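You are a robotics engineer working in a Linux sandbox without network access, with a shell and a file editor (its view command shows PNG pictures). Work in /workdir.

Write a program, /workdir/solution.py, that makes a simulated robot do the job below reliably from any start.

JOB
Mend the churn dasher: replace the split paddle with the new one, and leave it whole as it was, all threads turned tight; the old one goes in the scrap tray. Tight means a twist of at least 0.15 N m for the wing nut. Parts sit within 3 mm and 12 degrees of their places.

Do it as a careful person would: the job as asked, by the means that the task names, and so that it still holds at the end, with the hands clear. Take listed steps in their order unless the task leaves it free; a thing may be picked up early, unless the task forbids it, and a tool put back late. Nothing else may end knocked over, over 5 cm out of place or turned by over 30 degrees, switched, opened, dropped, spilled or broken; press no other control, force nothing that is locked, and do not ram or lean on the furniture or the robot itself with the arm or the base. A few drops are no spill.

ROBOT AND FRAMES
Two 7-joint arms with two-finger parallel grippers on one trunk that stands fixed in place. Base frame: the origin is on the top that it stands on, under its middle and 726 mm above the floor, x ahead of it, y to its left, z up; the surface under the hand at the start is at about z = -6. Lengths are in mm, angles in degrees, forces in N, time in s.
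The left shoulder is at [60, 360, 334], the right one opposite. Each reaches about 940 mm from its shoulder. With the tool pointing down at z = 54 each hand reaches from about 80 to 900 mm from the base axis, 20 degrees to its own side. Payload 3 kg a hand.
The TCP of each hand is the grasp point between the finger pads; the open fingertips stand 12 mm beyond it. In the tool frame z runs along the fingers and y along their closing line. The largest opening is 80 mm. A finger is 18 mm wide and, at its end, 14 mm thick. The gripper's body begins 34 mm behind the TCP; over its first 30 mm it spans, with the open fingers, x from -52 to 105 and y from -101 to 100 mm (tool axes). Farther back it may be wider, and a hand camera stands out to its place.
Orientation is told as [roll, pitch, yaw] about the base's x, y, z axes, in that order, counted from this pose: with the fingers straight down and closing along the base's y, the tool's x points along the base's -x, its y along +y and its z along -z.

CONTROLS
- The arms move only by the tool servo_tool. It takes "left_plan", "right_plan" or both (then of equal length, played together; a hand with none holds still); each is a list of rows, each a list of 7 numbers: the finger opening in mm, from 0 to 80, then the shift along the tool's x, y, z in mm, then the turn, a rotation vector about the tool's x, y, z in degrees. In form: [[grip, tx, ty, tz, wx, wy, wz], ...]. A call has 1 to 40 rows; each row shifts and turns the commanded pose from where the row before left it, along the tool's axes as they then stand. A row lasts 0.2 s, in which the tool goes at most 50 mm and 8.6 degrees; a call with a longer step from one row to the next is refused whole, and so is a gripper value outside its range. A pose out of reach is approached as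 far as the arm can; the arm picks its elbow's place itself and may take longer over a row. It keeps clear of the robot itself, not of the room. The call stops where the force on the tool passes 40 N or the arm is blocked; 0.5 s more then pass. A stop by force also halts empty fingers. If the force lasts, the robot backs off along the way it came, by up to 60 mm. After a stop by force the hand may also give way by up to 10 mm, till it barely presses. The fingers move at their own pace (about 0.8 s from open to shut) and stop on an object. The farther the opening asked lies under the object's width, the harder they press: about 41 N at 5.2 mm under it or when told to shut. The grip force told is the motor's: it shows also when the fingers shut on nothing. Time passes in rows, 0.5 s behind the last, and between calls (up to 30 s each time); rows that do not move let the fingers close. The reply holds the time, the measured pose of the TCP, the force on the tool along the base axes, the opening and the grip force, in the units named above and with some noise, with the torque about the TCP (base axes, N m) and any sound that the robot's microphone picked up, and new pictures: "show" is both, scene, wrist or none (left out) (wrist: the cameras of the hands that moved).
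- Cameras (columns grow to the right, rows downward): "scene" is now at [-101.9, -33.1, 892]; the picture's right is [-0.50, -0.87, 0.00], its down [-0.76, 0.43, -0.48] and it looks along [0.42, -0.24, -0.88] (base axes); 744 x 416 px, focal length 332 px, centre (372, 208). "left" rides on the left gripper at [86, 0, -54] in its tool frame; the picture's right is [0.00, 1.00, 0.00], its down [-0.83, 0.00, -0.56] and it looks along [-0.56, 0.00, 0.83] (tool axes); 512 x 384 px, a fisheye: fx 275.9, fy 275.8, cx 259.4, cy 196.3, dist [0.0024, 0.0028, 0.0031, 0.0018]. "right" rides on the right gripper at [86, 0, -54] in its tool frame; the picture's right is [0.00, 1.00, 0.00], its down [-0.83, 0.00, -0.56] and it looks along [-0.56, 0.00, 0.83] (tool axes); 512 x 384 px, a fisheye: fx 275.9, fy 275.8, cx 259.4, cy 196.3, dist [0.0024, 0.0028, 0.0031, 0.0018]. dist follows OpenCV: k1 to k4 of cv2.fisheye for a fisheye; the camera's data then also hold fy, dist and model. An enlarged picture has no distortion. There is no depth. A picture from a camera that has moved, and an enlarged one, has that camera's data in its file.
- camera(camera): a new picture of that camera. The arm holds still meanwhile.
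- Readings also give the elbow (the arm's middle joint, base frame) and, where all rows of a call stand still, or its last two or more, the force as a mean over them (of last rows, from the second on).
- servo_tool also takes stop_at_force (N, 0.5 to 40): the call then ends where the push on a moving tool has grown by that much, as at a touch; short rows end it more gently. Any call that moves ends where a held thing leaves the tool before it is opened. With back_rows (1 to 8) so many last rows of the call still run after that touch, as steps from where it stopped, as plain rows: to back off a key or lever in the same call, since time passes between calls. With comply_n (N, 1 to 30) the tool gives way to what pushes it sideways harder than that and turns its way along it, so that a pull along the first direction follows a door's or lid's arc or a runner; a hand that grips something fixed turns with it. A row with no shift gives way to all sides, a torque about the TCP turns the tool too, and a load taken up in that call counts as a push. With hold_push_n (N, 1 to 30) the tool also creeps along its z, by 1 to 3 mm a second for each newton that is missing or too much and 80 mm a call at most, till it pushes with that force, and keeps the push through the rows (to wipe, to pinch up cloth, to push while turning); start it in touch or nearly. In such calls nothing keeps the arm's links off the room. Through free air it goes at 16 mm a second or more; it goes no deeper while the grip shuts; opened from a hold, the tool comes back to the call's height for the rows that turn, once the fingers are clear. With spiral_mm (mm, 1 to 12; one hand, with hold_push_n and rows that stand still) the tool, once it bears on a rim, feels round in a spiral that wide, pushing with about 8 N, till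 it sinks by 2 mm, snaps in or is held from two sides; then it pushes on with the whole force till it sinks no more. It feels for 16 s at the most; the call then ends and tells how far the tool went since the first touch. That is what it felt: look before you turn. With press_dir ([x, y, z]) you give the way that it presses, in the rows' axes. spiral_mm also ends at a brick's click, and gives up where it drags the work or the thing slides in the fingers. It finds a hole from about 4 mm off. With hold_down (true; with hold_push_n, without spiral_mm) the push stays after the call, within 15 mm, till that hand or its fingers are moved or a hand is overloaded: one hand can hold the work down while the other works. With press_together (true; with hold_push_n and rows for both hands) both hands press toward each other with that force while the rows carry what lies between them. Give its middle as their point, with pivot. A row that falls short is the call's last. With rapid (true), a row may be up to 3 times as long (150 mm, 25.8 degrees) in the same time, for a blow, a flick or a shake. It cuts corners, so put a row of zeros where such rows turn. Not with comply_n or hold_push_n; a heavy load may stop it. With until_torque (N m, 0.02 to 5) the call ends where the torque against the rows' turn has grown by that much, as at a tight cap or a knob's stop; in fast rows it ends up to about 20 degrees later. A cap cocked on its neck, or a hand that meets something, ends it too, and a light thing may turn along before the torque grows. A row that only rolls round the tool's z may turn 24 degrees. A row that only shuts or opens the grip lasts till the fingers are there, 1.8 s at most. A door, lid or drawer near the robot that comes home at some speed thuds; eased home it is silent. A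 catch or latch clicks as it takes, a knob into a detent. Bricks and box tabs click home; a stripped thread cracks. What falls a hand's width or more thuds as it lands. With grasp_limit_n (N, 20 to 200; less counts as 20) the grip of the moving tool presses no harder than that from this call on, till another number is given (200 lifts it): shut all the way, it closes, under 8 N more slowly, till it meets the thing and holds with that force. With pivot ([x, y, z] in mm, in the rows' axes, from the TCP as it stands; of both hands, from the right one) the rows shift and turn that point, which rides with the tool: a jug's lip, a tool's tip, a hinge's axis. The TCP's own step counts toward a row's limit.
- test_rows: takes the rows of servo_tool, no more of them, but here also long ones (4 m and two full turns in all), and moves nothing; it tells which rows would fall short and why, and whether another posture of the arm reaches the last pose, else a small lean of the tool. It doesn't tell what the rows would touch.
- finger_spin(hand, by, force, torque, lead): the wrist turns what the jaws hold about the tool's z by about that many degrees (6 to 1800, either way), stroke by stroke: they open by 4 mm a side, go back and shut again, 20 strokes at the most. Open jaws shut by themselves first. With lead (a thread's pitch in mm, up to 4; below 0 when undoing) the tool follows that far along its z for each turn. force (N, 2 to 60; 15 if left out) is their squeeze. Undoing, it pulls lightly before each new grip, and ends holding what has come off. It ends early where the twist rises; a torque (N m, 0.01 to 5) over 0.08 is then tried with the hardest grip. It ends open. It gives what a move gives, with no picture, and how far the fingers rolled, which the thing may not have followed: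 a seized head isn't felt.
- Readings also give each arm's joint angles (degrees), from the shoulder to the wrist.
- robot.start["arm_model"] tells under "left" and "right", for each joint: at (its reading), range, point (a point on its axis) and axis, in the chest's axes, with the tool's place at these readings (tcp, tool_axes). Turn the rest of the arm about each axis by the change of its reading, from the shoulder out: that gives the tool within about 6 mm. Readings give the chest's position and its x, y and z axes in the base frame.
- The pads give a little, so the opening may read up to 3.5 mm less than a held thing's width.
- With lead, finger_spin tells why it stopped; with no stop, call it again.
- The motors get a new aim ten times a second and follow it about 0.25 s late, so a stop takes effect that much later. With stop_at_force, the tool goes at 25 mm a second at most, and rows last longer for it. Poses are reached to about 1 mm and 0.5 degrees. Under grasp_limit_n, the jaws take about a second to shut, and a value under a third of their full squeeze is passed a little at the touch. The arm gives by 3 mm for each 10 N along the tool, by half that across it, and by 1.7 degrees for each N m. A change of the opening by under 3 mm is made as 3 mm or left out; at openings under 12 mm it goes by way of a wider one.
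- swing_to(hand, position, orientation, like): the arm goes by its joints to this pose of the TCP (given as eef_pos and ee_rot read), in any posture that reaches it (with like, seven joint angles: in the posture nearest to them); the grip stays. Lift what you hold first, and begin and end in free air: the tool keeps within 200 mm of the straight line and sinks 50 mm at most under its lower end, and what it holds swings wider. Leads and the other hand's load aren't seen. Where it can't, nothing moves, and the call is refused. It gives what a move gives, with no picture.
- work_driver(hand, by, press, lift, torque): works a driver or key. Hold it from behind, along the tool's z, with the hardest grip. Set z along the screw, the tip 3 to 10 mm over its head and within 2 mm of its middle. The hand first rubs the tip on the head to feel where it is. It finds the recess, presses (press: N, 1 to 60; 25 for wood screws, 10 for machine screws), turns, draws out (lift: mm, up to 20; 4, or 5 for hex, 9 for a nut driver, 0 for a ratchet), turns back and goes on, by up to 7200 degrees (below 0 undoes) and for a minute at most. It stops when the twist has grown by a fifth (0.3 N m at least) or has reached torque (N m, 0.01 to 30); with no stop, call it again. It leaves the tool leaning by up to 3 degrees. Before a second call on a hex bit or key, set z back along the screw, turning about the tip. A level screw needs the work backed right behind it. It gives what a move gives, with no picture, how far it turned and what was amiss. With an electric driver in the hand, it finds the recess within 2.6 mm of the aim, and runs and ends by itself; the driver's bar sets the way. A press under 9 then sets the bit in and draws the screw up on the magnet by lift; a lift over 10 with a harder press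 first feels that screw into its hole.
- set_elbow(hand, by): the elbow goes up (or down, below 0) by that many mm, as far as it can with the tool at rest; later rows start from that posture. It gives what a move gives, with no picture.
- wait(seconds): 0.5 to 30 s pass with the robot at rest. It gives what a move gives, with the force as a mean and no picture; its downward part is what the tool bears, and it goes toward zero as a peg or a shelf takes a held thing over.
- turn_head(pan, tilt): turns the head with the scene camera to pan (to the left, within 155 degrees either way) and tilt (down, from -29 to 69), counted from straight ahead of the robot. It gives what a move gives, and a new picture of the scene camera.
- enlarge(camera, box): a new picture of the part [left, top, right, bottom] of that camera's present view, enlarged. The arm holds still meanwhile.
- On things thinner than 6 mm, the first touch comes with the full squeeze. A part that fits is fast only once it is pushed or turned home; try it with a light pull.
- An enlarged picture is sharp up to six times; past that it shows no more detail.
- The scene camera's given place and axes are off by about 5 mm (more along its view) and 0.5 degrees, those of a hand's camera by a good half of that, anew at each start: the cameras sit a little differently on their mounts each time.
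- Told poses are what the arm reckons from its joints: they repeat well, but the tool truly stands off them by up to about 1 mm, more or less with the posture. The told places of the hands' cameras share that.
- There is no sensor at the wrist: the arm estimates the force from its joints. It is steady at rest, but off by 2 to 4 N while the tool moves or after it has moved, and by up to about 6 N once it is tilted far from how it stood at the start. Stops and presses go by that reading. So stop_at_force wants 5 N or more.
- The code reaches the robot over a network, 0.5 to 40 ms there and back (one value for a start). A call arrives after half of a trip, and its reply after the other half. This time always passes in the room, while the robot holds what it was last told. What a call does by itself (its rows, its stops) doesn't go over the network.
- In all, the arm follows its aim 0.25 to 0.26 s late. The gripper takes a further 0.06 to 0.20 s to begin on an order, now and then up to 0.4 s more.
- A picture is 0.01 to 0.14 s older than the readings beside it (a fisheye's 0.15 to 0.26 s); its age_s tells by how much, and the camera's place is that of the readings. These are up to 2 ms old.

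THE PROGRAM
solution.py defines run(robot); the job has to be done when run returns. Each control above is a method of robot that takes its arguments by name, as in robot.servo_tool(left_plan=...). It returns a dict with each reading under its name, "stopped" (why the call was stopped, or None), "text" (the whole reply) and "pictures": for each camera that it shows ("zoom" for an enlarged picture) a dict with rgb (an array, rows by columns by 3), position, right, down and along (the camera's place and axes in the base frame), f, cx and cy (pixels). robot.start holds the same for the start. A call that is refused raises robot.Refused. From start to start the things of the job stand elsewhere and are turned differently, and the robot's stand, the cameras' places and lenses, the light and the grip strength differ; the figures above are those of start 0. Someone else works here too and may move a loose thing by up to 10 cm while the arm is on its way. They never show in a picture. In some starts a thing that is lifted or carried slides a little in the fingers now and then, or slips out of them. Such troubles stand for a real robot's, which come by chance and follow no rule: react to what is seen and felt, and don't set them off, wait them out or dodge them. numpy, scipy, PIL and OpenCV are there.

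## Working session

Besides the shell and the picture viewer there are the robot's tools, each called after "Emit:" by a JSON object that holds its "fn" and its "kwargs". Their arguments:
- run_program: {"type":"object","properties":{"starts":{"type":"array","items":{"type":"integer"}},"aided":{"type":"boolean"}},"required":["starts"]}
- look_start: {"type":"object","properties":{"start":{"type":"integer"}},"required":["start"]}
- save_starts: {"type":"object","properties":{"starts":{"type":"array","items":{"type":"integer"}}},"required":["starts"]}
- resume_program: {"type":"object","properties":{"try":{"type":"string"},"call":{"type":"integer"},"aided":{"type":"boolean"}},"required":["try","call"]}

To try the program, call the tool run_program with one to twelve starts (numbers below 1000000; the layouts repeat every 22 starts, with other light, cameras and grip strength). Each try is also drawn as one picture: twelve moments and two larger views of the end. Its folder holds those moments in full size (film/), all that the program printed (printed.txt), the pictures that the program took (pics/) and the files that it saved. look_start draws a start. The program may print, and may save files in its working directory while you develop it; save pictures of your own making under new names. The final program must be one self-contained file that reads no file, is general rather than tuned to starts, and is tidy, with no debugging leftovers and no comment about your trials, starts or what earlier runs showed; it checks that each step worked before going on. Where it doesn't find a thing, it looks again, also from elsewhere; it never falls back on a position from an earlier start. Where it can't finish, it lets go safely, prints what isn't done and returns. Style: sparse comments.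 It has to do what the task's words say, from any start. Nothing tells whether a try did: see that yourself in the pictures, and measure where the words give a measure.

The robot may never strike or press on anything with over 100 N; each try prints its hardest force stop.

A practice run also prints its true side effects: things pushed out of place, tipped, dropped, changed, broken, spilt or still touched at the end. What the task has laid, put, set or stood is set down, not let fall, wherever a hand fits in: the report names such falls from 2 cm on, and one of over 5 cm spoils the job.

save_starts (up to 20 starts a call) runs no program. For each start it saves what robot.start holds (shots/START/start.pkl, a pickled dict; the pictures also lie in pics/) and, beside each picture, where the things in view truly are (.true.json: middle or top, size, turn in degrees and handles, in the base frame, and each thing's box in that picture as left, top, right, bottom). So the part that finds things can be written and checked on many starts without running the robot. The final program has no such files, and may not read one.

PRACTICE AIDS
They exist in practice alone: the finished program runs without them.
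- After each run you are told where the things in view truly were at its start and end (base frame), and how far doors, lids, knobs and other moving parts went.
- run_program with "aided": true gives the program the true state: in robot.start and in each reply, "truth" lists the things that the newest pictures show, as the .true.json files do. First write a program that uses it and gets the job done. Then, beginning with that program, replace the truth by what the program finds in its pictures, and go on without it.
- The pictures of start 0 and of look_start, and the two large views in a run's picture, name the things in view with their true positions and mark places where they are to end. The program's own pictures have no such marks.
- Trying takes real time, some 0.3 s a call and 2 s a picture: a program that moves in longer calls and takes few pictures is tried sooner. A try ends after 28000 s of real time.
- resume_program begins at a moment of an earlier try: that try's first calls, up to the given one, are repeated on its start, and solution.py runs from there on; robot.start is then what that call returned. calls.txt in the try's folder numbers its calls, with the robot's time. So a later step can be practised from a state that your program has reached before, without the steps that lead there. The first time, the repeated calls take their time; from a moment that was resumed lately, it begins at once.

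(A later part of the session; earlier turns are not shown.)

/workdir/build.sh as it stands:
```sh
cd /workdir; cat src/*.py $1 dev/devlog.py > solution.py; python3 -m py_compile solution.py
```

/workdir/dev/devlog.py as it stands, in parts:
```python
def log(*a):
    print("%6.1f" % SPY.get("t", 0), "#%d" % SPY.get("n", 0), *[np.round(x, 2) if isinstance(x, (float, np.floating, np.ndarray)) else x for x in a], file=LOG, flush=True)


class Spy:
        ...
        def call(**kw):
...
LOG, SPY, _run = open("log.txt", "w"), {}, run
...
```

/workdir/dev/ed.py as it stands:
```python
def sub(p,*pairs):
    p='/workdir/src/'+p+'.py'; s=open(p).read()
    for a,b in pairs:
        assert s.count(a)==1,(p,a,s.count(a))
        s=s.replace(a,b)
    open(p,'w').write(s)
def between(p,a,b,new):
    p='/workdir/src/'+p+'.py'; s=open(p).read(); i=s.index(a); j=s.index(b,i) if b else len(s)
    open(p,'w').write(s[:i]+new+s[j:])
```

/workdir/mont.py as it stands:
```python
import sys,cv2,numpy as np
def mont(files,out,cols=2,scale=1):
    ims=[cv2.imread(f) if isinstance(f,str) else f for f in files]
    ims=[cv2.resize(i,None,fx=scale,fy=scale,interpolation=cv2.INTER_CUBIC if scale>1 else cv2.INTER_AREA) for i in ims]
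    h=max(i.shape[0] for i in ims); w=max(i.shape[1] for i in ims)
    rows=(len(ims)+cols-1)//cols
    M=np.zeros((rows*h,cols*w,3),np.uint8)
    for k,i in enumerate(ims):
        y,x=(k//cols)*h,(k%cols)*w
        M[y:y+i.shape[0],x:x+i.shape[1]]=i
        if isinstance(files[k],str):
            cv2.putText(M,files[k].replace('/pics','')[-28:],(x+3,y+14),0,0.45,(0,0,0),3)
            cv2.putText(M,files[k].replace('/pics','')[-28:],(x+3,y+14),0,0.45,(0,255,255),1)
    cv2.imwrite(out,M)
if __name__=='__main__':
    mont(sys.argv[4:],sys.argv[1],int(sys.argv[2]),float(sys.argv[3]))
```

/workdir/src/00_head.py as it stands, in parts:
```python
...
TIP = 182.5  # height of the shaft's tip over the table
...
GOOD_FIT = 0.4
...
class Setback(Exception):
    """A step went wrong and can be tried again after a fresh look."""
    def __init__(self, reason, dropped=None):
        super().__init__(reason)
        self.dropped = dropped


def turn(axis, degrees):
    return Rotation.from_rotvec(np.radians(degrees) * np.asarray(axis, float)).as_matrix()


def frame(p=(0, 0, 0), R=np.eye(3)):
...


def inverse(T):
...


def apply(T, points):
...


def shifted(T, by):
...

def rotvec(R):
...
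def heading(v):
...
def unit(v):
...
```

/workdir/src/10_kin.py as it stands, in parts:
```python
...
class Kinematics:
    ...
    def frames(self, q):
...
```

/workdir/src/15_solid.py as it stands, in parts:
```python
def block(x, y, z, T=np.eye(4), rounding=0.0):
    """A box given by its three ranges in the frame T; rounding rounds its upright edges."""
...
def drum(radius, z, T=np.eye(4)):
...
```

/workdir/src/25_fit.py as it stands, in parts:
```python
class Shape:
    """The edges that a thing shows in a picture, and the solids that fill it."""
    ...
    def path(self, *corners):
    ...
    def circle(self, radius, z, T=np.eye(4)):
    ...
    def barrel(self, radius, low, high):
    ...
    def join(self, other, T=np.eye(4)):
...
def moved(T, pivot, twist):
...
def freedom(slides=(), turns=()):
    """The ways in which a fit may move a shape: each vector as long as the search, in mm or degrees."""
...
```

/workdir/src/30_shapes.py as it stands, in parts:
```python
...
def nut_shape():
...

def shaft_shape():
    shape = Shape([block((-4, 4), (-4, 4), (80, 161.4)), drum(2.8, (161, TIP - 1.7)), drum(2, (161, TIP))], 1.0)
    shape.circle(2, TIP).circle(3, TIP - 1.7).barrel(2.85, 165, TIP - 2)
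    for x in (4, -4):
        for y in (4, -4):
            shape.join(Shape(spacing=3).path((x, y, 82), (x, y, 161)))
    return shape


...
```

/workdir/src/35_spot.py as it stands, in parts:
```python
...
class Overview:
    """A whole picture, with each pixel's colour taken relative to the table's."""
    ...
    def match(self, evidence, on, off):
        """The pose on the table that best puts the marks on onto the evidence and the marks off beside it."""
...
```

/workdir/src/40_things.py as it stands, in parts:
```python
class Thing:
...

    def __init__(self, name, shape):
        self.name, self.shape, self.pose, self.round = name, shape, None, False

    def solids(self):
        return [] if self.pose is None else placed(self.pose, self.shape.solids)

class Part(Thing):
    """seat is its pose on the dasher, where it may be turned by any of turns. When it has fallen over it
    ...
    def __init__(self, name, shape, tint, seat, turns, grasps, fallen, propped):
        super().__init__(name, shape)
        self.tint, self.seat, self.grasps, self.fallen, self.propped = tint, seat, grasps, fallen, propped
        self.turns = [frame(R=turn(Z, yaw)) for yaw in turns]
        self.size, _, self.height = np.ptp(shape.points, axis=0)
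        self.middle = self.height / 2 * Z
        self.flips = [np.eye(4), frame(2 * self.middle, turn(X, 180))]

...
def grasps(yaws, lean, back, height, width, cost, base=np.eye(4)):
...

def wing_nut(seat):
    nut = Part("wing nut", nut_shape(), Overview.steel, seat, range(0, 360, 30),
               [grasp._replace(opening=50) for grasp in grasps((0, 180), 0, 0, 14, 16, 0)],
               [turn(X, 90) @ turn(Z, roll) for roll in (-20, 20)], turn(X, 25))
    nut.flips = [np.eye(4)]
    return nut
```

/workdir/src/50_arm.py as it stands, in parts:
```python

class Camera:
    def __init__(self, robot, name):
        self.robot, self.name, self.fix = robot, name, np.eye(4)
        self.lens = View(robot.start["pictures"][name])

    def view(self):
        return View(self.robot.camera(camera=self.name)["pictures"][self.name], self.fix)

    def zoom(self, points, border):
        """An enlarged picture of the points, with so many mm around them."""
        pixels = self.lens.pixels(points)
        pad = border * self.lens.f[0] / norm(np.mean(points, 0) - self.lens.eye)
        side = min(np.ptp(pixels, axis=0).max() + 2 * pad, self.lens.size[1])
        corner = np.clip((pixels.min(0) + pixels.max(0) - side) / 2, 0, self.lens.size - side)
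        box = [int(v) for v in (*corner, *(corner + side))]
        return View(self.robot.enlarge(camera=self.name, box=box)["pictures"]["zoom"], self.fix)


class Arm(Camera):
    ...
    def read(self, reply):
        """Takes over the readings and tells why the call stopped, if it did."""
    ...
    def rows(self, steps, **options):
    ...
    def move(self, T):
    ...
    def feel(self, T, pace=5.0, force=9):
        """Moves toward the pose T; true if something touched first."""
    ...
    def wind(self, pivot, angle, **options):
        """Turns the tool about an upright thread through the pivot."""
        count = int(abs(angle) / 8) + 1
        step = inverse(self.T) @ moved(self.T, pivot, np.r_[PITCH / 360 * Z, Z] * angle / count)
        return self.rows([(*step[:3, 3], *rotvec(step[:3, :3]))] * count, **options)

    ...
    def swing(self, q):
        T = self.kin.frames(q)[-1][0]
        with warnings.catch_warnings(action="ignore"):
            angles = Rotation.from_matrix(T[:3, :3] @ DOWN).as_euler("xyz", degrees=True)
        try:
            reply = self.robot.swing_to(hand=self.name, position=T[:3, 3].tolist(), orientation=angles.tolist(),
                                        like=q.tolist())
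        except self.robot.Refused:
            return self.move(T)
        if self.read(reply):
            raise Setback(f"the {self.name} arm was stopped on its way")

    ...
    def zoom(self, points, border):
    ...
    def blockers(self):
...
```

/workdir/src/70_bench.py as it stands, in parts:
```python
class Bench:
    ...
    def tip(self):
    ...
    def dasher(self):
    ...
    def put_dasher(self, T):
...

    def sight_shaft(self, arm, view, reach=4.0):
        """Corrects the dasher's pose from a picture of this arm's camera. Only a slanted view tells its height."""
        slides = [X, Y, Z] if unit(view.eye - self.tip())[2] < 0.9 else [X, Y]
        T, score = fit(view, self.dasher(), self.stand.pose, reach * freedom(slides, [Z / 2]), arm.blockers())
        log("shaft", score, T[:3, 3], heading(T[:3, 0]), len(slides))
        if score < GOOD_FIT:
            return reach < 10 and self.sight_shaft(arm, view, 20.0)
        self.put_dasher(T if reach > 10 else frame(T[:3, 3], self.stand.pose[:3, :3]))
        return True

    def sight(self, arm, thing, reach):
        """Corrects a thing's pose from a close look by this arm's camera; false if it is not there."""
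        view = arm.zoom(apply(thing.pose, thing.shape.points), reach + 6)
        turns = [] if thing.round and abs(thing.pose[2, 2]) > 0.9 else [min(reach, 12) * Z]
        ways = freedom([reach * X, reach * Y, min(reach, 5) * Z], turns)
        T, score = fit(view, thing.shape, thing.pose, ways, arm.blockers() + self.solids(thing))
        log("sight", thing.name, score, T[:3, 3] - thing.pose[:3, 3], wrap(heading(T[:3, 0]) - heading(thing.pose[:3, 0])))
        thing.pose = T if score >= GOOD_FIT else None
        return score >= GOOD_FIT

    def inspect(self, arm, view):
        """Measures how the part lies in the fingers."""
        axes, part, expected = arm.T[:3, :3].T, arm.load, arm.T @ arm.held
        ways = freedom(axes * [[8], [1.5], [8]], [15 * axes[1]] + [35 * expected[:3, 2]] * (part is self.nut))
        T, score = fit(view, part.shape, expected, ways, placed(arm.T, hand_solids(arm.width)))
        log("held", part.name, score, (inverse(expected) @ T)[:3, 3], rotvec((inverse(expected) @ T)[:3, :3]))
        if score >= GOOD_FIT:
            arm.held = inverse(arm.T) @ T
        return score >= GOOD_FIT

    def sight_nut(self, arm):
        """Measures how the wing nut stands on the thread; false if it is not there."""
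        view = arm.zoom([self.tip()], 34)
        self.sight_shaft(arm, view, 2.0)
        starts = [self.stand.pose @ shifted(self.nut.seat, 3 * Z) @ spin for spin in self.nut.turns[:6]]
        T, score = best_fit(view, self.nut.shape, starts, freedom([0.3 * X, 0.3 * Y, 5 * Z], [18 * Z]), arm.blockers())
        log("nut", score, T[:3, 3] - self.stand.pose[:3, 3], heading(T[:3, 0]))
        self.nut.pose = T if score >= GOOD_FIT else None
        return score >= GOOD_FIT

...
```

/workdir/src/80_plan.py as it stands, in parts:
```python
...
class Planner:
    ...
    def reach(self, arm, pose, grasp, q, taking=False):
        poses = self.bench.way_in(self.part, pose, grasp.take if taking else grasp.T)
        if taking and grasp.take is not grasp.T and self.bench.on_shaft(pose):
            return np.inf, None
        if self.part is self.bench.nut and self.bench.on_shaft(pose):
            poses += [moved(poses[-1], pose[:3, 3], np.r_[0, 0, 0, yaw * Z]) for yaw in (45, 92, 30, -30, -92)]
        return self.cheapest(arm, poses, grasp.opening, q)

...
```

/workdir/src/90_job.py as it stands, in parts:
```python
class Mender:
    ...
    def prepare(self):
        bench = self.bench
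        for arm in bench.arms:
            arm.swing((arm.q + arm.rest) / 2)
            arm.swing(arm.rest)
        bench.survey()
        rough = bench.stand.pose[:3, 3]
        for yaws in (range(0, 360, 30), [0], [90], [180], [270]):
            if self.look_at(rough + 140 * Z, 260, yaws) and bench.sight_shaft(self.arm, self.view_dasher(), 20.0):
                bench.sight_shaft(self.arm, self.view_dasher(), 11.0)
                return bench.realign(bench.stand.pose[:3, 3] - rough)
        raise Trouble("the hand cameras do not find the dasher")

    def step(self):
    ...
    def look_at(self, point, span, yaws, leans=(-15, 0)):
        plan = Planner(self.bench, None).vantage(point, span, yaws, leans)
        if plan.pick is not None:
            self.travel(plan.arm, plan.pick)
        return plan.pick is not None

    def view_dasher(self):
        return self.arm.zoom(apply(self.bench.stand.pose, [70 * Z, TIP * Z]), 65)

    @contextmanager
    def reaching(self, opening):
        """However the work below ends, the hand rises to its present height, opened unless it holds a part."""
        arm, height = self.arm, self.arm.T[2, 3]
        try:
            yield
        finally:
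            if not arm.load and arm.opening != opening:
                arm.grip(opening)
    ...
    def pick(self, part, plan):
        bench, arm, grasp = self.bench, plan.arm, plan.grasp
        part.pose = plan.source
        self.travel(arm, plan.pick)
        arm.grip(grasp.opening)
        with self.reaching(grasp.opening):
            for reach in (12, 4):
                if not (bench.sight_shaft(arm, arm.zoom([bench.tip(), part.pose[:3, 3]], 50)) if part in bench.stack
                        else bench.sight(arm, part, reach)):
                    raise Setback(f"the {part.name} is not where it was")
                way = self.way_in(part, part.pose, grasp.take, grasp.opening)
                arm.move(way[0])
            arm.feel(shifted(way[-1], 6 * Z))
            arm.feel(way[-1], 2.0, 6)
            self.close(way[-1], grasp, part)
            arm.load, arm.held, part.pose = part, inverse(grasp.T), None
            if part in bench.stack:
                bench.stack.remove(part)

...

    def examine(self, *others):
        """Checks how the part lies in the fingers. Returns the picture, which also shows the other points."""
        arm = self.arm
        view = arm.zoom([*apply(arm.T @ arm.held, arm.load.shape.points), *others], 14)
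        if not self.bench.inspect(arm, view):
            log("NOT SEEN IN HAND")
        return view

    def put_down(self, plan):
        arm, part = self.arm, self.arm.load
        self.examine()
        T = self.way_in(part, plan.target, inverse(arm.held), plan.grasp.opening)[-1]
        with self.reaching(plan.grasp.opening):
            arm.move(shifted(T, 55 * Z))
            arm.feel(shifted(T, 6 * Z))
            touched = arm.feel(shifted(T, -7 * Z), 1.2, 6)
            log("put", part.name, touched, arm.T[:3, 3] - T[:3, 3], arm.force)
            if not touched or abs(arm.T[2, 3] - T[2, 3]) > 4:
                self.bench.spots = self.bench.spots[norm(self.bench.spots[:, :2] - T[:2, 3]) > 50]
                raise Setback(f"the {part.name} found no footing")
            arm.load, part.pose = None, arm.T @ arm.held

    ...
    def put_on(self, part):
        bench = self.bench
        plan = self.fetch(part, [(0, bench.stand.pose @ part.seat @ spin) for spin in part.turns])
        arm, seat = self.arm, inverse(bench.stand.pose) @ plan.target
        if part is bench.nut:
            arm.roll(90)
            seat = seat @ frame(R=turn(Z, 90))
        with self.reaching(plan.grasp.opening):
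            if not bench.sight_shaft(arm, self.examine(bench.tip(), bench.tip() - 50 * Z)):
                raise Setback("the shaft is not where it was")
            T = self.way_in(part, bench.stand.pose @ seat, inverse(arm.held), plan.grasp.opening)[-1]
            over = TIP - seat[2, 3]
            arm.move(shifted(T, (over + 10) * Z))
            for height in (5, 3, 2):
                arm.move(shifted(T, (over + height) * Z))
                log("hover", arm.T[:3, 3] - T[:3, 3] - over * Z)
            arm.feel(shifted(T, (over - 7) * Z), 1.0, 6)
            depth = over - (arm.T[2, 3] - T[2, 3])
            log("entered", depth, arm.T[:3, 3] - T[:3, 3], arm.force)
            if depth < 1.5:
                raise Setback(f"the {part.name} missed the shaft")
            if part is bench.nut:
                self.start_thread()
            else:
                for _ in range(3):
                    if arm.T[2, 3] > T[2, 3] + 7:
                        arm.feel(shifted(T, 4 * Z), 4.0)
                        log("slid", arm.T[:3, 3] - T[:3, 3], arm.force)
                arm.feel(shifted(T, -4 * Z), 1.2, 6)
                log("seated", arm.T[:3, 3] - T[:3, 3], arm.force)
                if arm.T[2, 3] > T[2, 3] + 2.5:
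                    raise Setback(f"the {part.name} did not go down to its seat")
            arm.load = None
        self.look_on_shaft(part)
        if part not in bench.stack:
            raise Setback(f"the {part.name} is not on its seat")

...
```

```bash
cd /workdir; cat > dev/show.sh <<'EOF'
# show.sh run from to
awk -v a=$2 -v b=$3 '$1+0>=a && $1+0<=b' /workdir/runs/$1/log.txt | grep -v "swing left\|swing right\|${4:-truth}" | cut -c1-${5:-170}
EOF
sh dev/show.sh 030_start1 270 325; echo; sh dev/show.sh 030_start2 485 530; echo; sh dev/show.sh 030_start4 298 375; sh dev/show.sh 030_start4 300 350 xxx 250 | grep truth;  sh dev/show.sh 030_start3 590 600
```

```text
 284.2 #191 REFUSED swing_to it found no way there; nothing moved
 289.2 #194 held split paddle 0.75 [-0.13  0.26 -1.1 ] [0.   0.24 0.  ]
 293.9 #197 put split paddle True [-0.34  0.22  4.55] [-1.7 -0.1  1.2]
 297.1 #198 SETBACK the split paddle found no footing
 297.1 #198 plan split paddle 7.61 right [ 0.01 -0.26 28.1 ] -0.77 [ 219.87 -165.57   -6.05]
 304.4 #203 held split paddle 0.84 [ 0.59 -0.02 -0.02] [-0.   -0.08  0.  ]
 309.7 #206 put split paddle True [ 0.08  0.45 -0.47] [-2.9 -2.   2.2]
 314.1 #208 plan split paddle 5.53 left [ 0.  0. 29.] -1.0 [  55.58 -120.09   -2.54]
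 322.3 #214 calibrate left 0.9 [-0.48 -1.32 -3.13]

 494.6 #337 sight wing nut 0.01 [-1.49  1.29 -2.62] 5.75
 495.4 #338 SETBACK the wing nut is not where it was
 497.8 #342 spot wing nut left [255.72 -32.62  -3.15] [0. 0. 1.] 0.65
 521.7 #353 cpu 32.9

 300.5 #203 put split paddle True [-0.27 -0.75 -0.19] [-2.4  1.7  0.8]
 305.7 #207 sight split paddle 0.9 [-0.25  0.14  0.09] 0.03
 305.7 #207 plan new paddle 6.11 left [-27.   0.  28.] -0.91 [353.51 398.44  70.84]
 309.5 #211 sight new paddle 0.39 [ -0.57 -14.87   6.04] -0.96
 310.3 #212 SETBACK the new paddle is not where it was
 312.7 #216 spot new paddle left [385.39 191.42  -9.45] [0. 0. 1.] 0.83
 312.7 #216 plan new paddle 6.47 left [ 0.  0. 27.] -0.77 [353.51 398.44  70.84]
 322.5 #223 sight new paddle 0.92 [ 0.32 -0.72  0.18] 0.14
 324.5 #226 sight new paddle 0.84 [-0.01  0.36 -0.43] 0.01
 338.6 #237 held new paddle 0.88 [ 0.62  0.03 -0.53] [0.   0.24 0.  ]
 338.6 #237 shaft 0.51 [352.25 399.44  -9.16] -122.82 2
 340.3 #239 hover [0.12 0.1  4.92]
 341.0 #240 hover [0.12 0.   4.02]
 341.7 #241 hover [0.02 0.2  1.82]
 344.0 #242 entered 7.08 [-0.08 -0.4  95.42] [ 1.1 -0.7  0.1]
 345.8 #243 slid [ 1.12 -0.6  78.52] [ 1.   1.  -7.2]
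 346.8 #244 slid [ 1.02 -0.8  76.82] [ 4.5 -0.5 -6.6]
 348.4 #245 slid [ 1.02 -0.6  66.32] [ 3.4 -0.4 -2.2]
 349.6 #246 seated [ 1.02 -0.6  65.82] [ 3.5 -0.8 -2.3]
 354.3 #249 SETBACK the new paddle did not go down to its seat
 354.3 #249 plan new paddle 2.48 left [-0.74 -0.03 27.53] -0.77 [352.25 399.44  70.84]
 356.8 #252 held new paddle 0.87 [-0.09 -0.22  0.18] [ 0.   -0.04  0.  ]
 356.8 #252 shaft 0.47 [354.74 396.44  -9.16] -122.08 2
 358.5 #254 hover [-0.35  0.19  5.2 ]
 359.2 #255 hover [-0.15 -0.01  3.2 ]
 359.9 #256 hover [-0.35  0.09  1.2 ]
 361.5 #257 entered 1.0 [ -0.15   0.59 101.5 ] [ 0.5 -0.5 -1.2]
 363.1 #258 SETBACK the new paddle missed the shaft
 363.1 #258 plan new paddle 2.87 left [-0.63  0.19 27.35] -0.77 [354.74 396.44  70.84]
 367.1 #262 held new paddle 0.89 [ 0.28  0.27 -0.12] [-0.   -0.05  0.  ]
 367.1 #262 shaft 0.47 [354.63 396.77  -9.16] -122.28 2
 368.8 #264 hover [-0.13 -0.28  5.18]
 369.5 #265 hover [-0.13 -0.38  3.08]
 370.2 #266 hover [ 0.07 -0.08  1.68]
 371.9 #267 entered 1.32 [ -0.43   0.62 101.18] [ 0.6 -1.2 -1. ]
 373.4 #268 SETBACK the new paddle missed the shaft
 373.4 #268 plan new paddle 2.89 left [-0.88 -0.08 27.48] -0.77 [354.63 396.77  70.84]
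 305.7 #207    truth paddle [361.0, 248.0, 8.0] 119.0; spacer [75.0, 158.0, -3.0] -128.0; paddle [183.0, -32.0, 8.0] -38.0; brass c [345.0, 589.0, -6.0] -119.0; wing nu [534.0, 400.0, 0.0] 54.0; split p [232.0, 121.0, 12.0] 80.0; dash sc None -100.0;
 309.5 #211    truth paddle [386.0, 191.0, 8.0] 119.0; spacer [75.0, 158.0, -3.0] -128.0; paddle [183.0, -32.0, 8.0] -38.0; brass c [345.0, 589.0, -6.0] -119.0; wing nu [534.0, 400.0, 0.0] 54.0; split p [232.0, 121.0, 12.0] 80.0; dash sc None -100.0;
 312.7 #216    truth paddle [386.0, 191.0, 8.0] 119.0; spacer [75.0, 158.0, -3.0] -128.0; paddle [183.0, -32.0, 8.0] -38.0; brass c [345.0, 589.0, -6.0] -119.0; wing nu [534.0, 400.0, 0.0] 54.0; split p [232.0, 121.0, 12.0] 80.0; dash sc None -100.0;
 322.5 #223    truth paddle [386.0, 191.0, 8.0] 119.0; spacer [75.0, 158.0, -3.0] -128.0; paddle [183.0, -32.0, 8.0] -38.0; brass c [345.0, 589.0, -6.0] -119.0; wing nu [534.0, 400.0, 0.0] 54.0; split p [232.0, 121.0, 12.0] 80.0; dash sc None -100.0;
 324.5 #226    truth paddle [386.0, 191.0, 8.0] 119.0; spacer [75.0, 158.0, -3.0] -128.0; paddle [183.0, -32.0, 8.0] -38.0; brass c [345.0, 589.0, -6.0] -119.0; wing nu [534.0, 400.0, 0.0] 54.0; split p [232.0, 121.0, 12.0] 80.0; dash sc None -100.0;
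 338.6 #237    truth paddle [348.0, 427.0, 212.0] 58.0; spacer [75.0, 158.0, -3.0] -128.0; paddle [183.0, -32.0, 8.0] -38.0; brass c [345.0, 589.0, -6.0] -119.0; wing nu [534.0, 400.0, 0.0] 54.0; split p [232.0, 121.0, 12.0] 80.0; dash sc None -100.0
 592.2 #418 twist 0.38 0.43
 594.7 #421 shaft 0.49 [ 125.33 -106.14   -4.58] -41.62 3
 594.7 #421 nut 0.72 [ -1.04  -0.38 173.13] 8.68
 594.7 #421 final rise True 1.16
```

```bash
cd /workdir; cat >> dev/devlog.py <<'EOF'


_fit = fit


def fit(view, shape, T, ways, blockers=(), rough=False):
    import pickle, sys
    out = _fit(view, shape, T, ways, blockers, rough)
    if not rough:
        with open("fits.pkl", "ab") as f:
            pickle.dump(dict(n=SPY.get("n"), t=SPY.get("t"), cam=view.T, shape=shape.__dict__, T=T, ways=ways, blockers=blockers, out=out, by=sys._getframe(1).f_code.co_name), f)
    return out
EOF
cat runs/030_start4/pics/$(ls runs/030_start4/pics | grep zoom.json | head -1); cat > dev/pic.py <<'EOF'
# pic.py run call... : zoom pictures taken at these calls
from util import *
def zooms(run):
    d='/workdir/runs/'+run
    n=[int(l.split('#')[1].split()[0]) for l in open(d+'/log.txt') if '   truth' in l or '   zoom' in l]
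    f=sorted(glob.glob(d+'/pics/*_zoom.png'),key=lambda p:int(os.path.basename(p).split('_')[0]))
    return dict(zip(n,f))
if __name__=='__main__':
    fs=[]
    for a in sys.argv[1:]:
        if 'start' in a: z=zooms(a)
        else: fs.append(z[int(a)])
    os.system('cd /workdir; python3 mont.py v/a.png %d %s '%(min(len(fs),4),1 if len(fs)<4 else .75)+' '.join(fs))
EOF
cd dev; python3 pic.py 030_start4 237 252 030_start2 337 030_start3 421
```

```text
{"position": [-102.7, 0.1, 883.9], "right": [0.0017, -1.0, 0.0], "down": [-0.9316, -0.0016, -0.3636], "along": [0.3636, 0.0006, -0.9316], "f": 1474.0, "cx": 715.4, "cy": 358.0, "age_s": 0.032}
```

View /workdir/v/a.png

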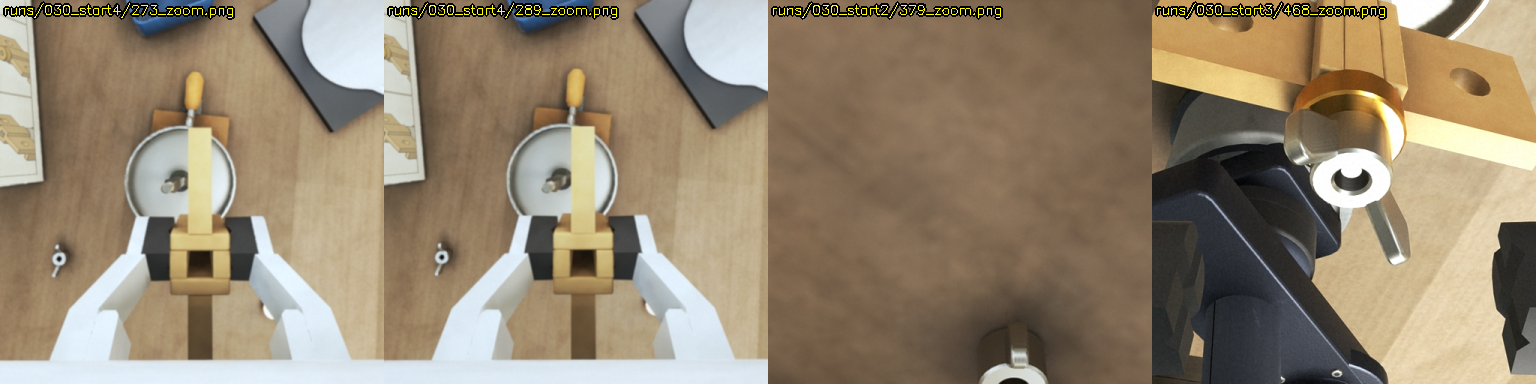

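```bash
cd /workdir; for r in 1 2 3 4; do echo $r; grep " shaft 0\| nut 0\|dasher" runs/030_start$r/log.txt | head -20 | cut -c1-80 | awk '{printf "%s | ", $0} NR%2==0{print ""}' | tr -s ' '; done; grep "truth" runs/030_start2/log.txt | awk '{match($0,/wing nu [^;]*/); print $1, substr($0,RSTART,RLENGTH)}' | uniq -f1 | tr '\n' ';' | sed 's/[0-9.]* ;//g'; grep "plan" runs/030_start2/log.txt
```

```text
1
 17.9 #9 dasher [ 33.23 108.69 0. ] 0.24 | 17.9 #10 dasher [321.77 336.13 0. ] 0.75 | 
 31.8 #19 shaft 0.68 [328.64 349.64 -6.56] -128.29 3 | 33.0 #21 shaft 0.69 [328.64 349.56 -6.54] -128.29 3 | 
 35.7 #24 shaft 0.62 [329.06 350.01 -6.05] -128.45 3 | 35.7 #24 nut 0.71 [ -0.11 0.29 173.26] -130.03 | 
 39.4 #27 at nut 0.39 [-0.06 -0.01 -0.84] | 48.3 #34 at nut 0.81 [ 0.24 -0.01 -0.56] | 
 147.0 #102 held wing nut 0.63 [ 0.77 -0.32 -1.47] [ 0.3 -1.21 23.19] | 166.4 #112 shaft 0.67 [328.65 351.04 -6.05] -128.05 2 | 
 168.4 #115 shaft 0.65 [328.67 351.19 -6.05] -128.11 2 | 196.4 #135 shaft 0.62 [328.14 351.12 -6.05] -128.05 2 | 
 198.4 #138 shaft 0.63 [328.4 351.17 -6.05] -128.16 2 | 227.6 #157 shaft 0.61 [328.74 351.06 -6.05] -128.28 2 | 
 229.6 #160 shaft 0.59 [328.38 351.38 -6.05] -128.31 2 | 266.1 #181 shaft 0.62 [329.88 350.77 -6.05] -128.43 2 | 
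 268.1 #184 shaft 0.6 [329.82 351.08 -6.05] -128.4 2 | 385.1 #261 shaft 0.69 [328.7 350.19 -6.05] -128.12 2 | 
 429.5 #292 shaft 0.58 [328.02 350.9 -6.05] -128.22 2 | 468.6 #321 shaft 0.62 [327.67 350.43 -6.05] -128.08 2 | 
2
 19.6 #9 dasher [107.62 -97.15 0. ] 0.76 | 34.3 #18 shaft 0.74 [109.24 -87.8 -1.88] -38.73 3 | 
 35.5 #20 shaft 0.74 [109.22 -87.81 -1.86] -38.74 3 | 39.1 #23 shaft 0.63 [109.46 -88.4 -2.88] -38.78 3 | 
 39.1 #23 nut 0.71 [ 0.26 0.06 173.73] -39.68 | 43.0 #26 at nut 0.35 [-0.46 0.1 0.33] | 
 50.3 #31 at nut 0.77 [0.24 0.2 0.71] | 145.8 #96 held wing nut 0.68 [-0.15 0.35 -0.7 ] [0.22 0.14 6.22] | 
 162.5 #107 shaft 0.65 [110.28 -88.53 -2.88] -38.6 2 | 164.6 #110 shaft 0.67 [110.25 -88.48 -2.88] -38.48 2 | 
 191.8 #129 shaft 0.48 [109.57 -88.94 -2.86] -38.8 3 | 193.9 #132 shaft 0.51 [109.48 -88.91 -2.65] -38.77 3 | 
 224.1 #151 shaft 0.63 [110.16 -88.91 -2.65] -38.67 2 | 226.1 #154 shaft 0.61 [110.08 -88.94 -2.65] -38.7 2 | 
 276.6 #183 shaft 0.65 [108.97 -88.5 -2.65] -38.89 2 | 278.6 #186 shaft 0.66 [109.06 -88.65 -2.65] -38.91 2 | 
 340.1 #227 shaft 0.58 [109.18 -89.6 -2.65] -38.73 2 | 383.6 #256 shaft 0.49 [109.23 -89.4 -2.65] -38.71 2 | 
 420.1 #283 shaft 0.61 [108.14 -89.91 -3.83] -38.81 3 | 472.4 #320 shaft 0.55 [108.95 -89.34 -3.83] -38.72 2 | 
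3
 19.0 #9 dasher [ 122.04 -111.62 0. ] 0.77 | 34.7 #19 shaft 0.76 [ 124.97 -106.46 -4.56] -41.27 3 | 
 35.9 #21 shaft 0.76 [ 124.98 -106.53 -4.58] -41.27 3 | 39.5 #24 shaft 0.72 [ 124.7 -106.43 -4.7 ] -41.35 3 | 
 39.5 #24 nut 0.78 [ 0.07 0.01 173.58] 137.93 | 43.3 #27 at nut 0.11 [ 0. -0.67 -0.21] | 
 50.9 #32 at nut 0.53 [-0.3 0.13 0.37] | 149.3 #97 held wing nut 0.69 [ 0.18 0.25 -0.81] [-0.06 -0.61 -2.39] | 
 164.6 #107 shaft 0.79 [ 123.93 -106.98 -4.7 ] -41.11 2 | 166.6 #110 shaft 0.71 [ 124.21 -106.94 -4.7 ] -41.07 2 | 
 194.4 #130 shaft 0.71 [ 124.48 -107.16 -4.7 ] -41.22 2 | 196.4 #133 shaft 0.69 [ 124.6 -107.06 -4.7 ] -41.23 2 | 
 224.6 #152 shaft 0.6 [ 124.17 -107.08 -4.7 ] -41.24 2 | 226.6 #155 shaft 0.62 [ 124.5 -107.5 -4.7] -41.26 2 | 
 256.2 #174 shaft 0.7 [ 124.04 -107.12 -4.7 ] -41.24 2 | 258.2 #177 shaft 0.66 [ 124.06 -107.14 -4.7 ] -41.24 2 | 
 320.1 #220 shaft 0.6 [ 124.58 -106.77 -4.7 ] -42.31 2 | 359.3 #248 shaft 0.5 [ 124.19 -106.75 -4.7 ] -41.27 2 | 
 395.2 #276 shaft 0.67 [ 125.13 -106.84 -4.7 ] -40.93 2 | 431.6 #305 shaft 0.58 [ 124.73 -106.52 -4.7 ] -41.27 2 | 
4
 18.4 #9 dasher [317.55 215.64 0. ] 0.2 | 18.4 #10 dasher [354.03 386.16 0. ] 0.79 | 
 35.4 #19 shaft 0.65 [351.56 398.45 -9.95] -127.68 3 | 36.6 #21 shaft 0.64 [351.57 398.41 -9.9 ] -127.7 3 | 
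 49.4 #31 shaft 0.62 [353.11 398.69 -9.16] -128.13 3 | 49.4 #31 nut 0.6 [ 0.26 -0.21 173.22] -127.3 | 
 53.8 #34 at nut 0.44 [-0.01 -0.29 0.71] | 60.6 #38 at nut 0.94 [ 0.29 0.21 -0.18] | 
 157.9 #104 held wing nut 0.71 [ 0.09 0.12 -0.87] [ 0.19 -0.35 4.79] | 174.0 #115 shaft 0.56 [353.2 398.51 -9.16] -127.76 2 | 
 176.0 #118 shaft 0.62 [353.12 398.65 -9.16] -127.84 2 | 201.2 #137 shaft 0.38 [353.14 398.59 -9.16] -127.83 2 | 
 201.2 #137 shaft 0.48 [353.4 398.43 -9.16] -122.21 2 | 203.4 #140 shaft 0.49 [353.18 398.37 -9.16] -122.27 2 | 
 235.4 #160 shaft 0.56 [353.14 398.37 -9.16] -127.91 2 | 237.4 #163 shaft 0.42 [353.07 398.37 -9.16] -125.62 2 | 
 273.0 #185 shaft 0.58 [353.53 398.61 -9.16] -127.96 2 | 275.0 #188 shaft 0.62 [353.51 398.44 -9.16] -127.98 2 | 
 338.6 #237 shaft 0.51 [352.25 399.44 -9.16] -122.82 2 | 356.8 #252 shaft 0.47 [354.74 396.44 -9.16] -122.08 2 | 
19.6 wing nu [110.0, -88.0, 181.0] -39.0;145.8 wing nu [242.0, 19.0, 77.0] 103.0;162.5 wing nu [241.0, 20.0, 7.0] 96.0;494.6 wing nu [256.0, -31.0, 7.0] 95.0; 140.7 #92 plan wing nut 3.84 left [ 0.  0. 14.] -1.0 [241.6   19.34  -2.88]
 155.7 #101 plan brass collar 6.65 left [ 0.  0. 15.] -0.71 [160.6   46.34  -2.88]
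 185.4 #124 plan upper paddle 7.33 left [ 0.  0. 29.] -1.0 [ 322.6  -250.66   -2.88]
 218.2 #146 plan spacer 8.34 left [ 0.  0. 15.] -0.71 [322.6   46.34  -2.65]
 237.4 #159 plan spacer 6.56 left [-0. -0. 15.] -0.71 [ 403.6  -331.66   -2.65]
 259.1 #169 plan split paddle 13.36 right [-40.   0.  39.] -1.0 [ 427.44 -499.38    2.14]
 311.4 #204 plan new paddle 7.24 left [27. -0. 28.] -0.91 [109.06 -88.65  77.35]
 360.6 #238 plan spacer 5.6 left [ 0.  0. 15.] -0.71 [109.18 -89.6  113.05]
 400.6 #267 plan upper paddle 4.2 left [ 0.  0. 29.] -1.0 [109.23 -89.4  126.95]
 437.8 #296 plan brass collar 4.32 left [ 0.  0. 15.] -0.71 [108.14 -89.91 161.67]
 484.5 #331 plan wing nut 4.16 left [ 0.  0. 14.] -1.0 [108.95 -89.34 169.67]
```

```bash
cd /workdir; python3 - <<'EOF'
import sys; sys.path.insert(0,'dev')
from ed import *
between('70_bench','    def sight_shaft','    def sight(','''    def locate(self, arm):
        """Takes the dasher's place and heading from a hand camera that sees all of it."""
        T = self.stand.pose
        for reach in (20, 6):
            view = arm.zoom(apply(T, [70 * Z, TIP * Z]), 65)
            T, score = fit(view, self.dasher(), T, reach * freedom([X, Y, Z], [Z / 2]), arm.blockers())
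            log("locate", score, T[:3, 3], heading(T[:3, 0]))
        if score > 0.5:
            self.put_dasher(T)
        return score > 0.5

    def sight_shaft(self, arm):
        """Trims the dasher's place to where this arm, as it stands, sees the tip. Returns the picture."""
        view = arm.zoom([self.tip()], 32)
        ray = unit(view.eye - self.tip())
        slides = [X, Y, Z] if ray[2] < 0.9 else [X, Y]
        T, score = fit(view, self.dasher(), self.stand.pose, 3 * freedom(slides, [Z]), arm.blockers())
        log("shaft", score, T[:3, 3], heading(T[:3, 0]), len(slides))
        T = frame((T if score > 0.3 else self.stand.pose)[:3, 3], self.stand.pose[:3, :3])
        across = unit(np.cross(ray, view.T[:3, :2].T))
        closer, score = fit(view, tip_shape(), T, freedom(1.5 * across), arm.blockers() + self.solids(self.stand))
        log("tip", score, closer[:3, 3] - T[:3, 3])
        self.put_dasher(closer if score > GOOD_FIT else T)
        return view

''')
sub('70_bench',("""        view = arm.zoom([self.tip()], 34)
        self.sight_shaft(arm, view, 2.0)
""","""        view = self.sight_shaft(arm)
"""),("""        thing.pose = T if score >= GOOD_FIT else None
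        return score >= GOOD_FIT

    def inspect""","""        thing.pose = T if score > thing.good_fit else None
        return thing.pose is not None

    def inspect"""))
between('30_shapes','def shaft_shape','    for x in (4, -4)','''def tip_shape():
    shape = Shape([drum(2.8, (161, TIP - 1.7)), drum(2, (161, TIP))], 0.5)
    return shape.circle(2, TIP).circle(3, TIP - 1.7).barrel(2.85, 165, TIP - 2)


def shaft_shape():
    shape = Shape([block((-4, 4), (-4, 4), (80, 161.4))]).join(tip_shape())
''')
sub('40_things',("""    def __init__(self, name, shape):
        self.name, self.shape, self.pose, self.round = name, shape, None, False
""","""    def __init__(self, name, shape):
        self.name, self.shape, self.pose, self.round = name, shape, None, False
        self.size, _, self.height = np.ptp(shape.points, axis=0)
        self.good_fit = 0.55 if self.size > 60 else GOOD_FIT
"""),("""        self.size, _, self.height = np.ptp(shape.points, axis=0)
        self.middle""","        self.middle"))
between('40_things','def wing_nut','    nut.flips','''def wing_nut(seat):
    skew = (25, -25, 155, 205)
    boss = grasps((0, 180), 0, 0, 14, 16, 0) + grasps(skew, 0, 0, 14, 16, 1.5) + grasps((0, 180, *skew), 45, 0, 15, 16, 3)
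    tips = grasps((90, -90), 0, 0, 15, 38, 4) + grasps((90, -90), 45, 0, 17, 38, 4)
    nut = Part("wing nut", nut_shape(), Overview.steel, seat, range(0, 360, 30),
               [grasp._replace(opening=50) for grasp in boss] + tips,
               [turn(X, 90) @ turn(Z, roll) for roll in (-20, 20)], turn(X, 25))
''')
sub('80_plan',("""            poses += [moved(""","""            if grasp.width > 20 or grasp.T[2, 2] > -0.94:
                return np.inf, None
            poses += [moved("""))
sub('50_arm',("""            return self.move(T)
        if self.read(reply):
""","""            poses = self.kin.frames(np.linspace(self.q, q, int(np.abs(q - self.q).sum() / 3) + 2))[-1]
            stopped = self.rows([row(inverse(a) @ b) for a, b in zip(poses, poses[1:])])
        if stopped:
"""),("""            reply = self.robot.swing_to(hand=self.name, position=T[:3, 3].tolist(), orientation=angles.tolist(),
                                        like=q.tolist())
""","""            stopped = self.read(self.robot.swing_to(hand=self.name, position=T[:3, 3].tolist(),
                                                    orientation=angles.tolist(), like=q.tolist()))
"""),("self.rows([(*step[:3, 3], *rotvec(step[:3, :3]))] * count","self.rows([row(step)] * count"),
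("class Camera:","""def row(step):
    return (*step[:3, 3], *rotvec(step[:3, :3]))


class Camera:"""))
between('90_job','            if self.look_at(rough','                return bench.realign','''            if self.look_at(rough + 140 * Z, 260, yaws) and bench.locate(self.arm):
''')
between('90_job','    def view_dasher','    @contextmanager','')
between('90_job','            for reach in (12, 4):','                way = self.way_in','''            for reach in (12, 4):
                if part in bench.stack:
                    bench.sight_shaft(arm)
                elif not bench.sight(arm, part, reach):
                    raise Setback(f"the {part.name} is not where it was")
''')
sub('90_job',("""            if not bench.sight_shaft(arm, self.examine(bench.tip(), bench.tip() - 50 * Z)):
                raise Setback("the shaft is not where it was")
""","""            bench.sight_shaft(arm)
            self.examine()
"""),("""            arm.feel(shifted(T, 6 * Z))
            touched = arm.feel(shifted(T, -7 * Z), 1.2, 6)
            log("put", part.name, touched, arm.T[:3, 3] - T[:3, 3], arm.force)
            if not touched or abs(arm.T[2, 3] - T[2, 3]) > 4:
""","""            if not self.lower(T):
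"""))
between('90_job','    def examine','    def put_down','''    def examine(self):
        if not self.bench.inspect(self.arm):
            log("NOT SEEN IN HAND")

    def lower(self, T):
        """Lowers the held part until it bears on something; true if that is at the tool pose T."""
        arm = self.arm
        for _ in range(3):
            if arm.T[2, 3] > T[2, 3] + 8 and arm.feel(shifted(T, 5 * Z)):
                log("bumped", arm.T[:3, 3] - T[:3, 3], arm.force)
                continue
            touched = arm.feel(shifted(T, -7 * Z), 1.2, 6)
            log("lowered", touched, arm.T[:3, 3] - T[:3, 3], arm.force)
            if arm.T[2, 3] < T[2, 3] + 1.5:
                return touched
        return arm.T[2, 3] < T[2, 3] + 3

''')
between('90_job','''            else:
                for _ in range(3):
                    if arm.T[2, 3] > T[2, 3] + 7''','''            arm.load = None
        self.look_on''','''            elif not self.lower(T):
                raise Setback(f"the {part.name} did not go down to its seat")
''')
sub('70_bench',("    def inspect(self, arm, view):","    def inspect(self, arm):"),("""        ways = freedom(axes * [[8]""","""        view = arm.zoom(apply(expected, part.shape.points), 14)
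        ways = freedom(axes * [[8]"""))
EOF
sh build.sh
cat > dev/scores.py <<'EOF'
import sys,re,glob,collections,numpy as np
S=collections.defaultdict(list)
for pat in sys.argv[1:]:
  for f in glob.glob(f'/workdir/runs/{pat}*/log.txt'):
    for l in open(f):
        m=re.match(r'\s*\S+ #(\d+) ((?:sight|held|shaft|tip|locate|nut|calibrate)[a-z ]*) ([\d.]+)',l)
        if m: S[m[2]].append((float(m[3]),f.split('/')[3].replace('_start',':')+'#'+m[1]))
for k,v in sorted(S.items()):
    v.sort(); print(k,len(v),'med',v[len(v)//2][0],' '.join('%.2f(%s)'%x for x in v[:4]))
EOF
cat > dev/sum.sh <<'EOF'
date; cd /workdir; for d in runs/$(ls runs | tail -1 | cut -c1-3)_*; do echo $d $(grep "twist\|final\|cpu" $d/log.txt | cut -c13-); grep "SETBACK\|SOUND\|NOT\|STOP" $d/log.txt | grep -v "torque grew"| cut -c1-150; done
EOF
```

```text
(no output)
```

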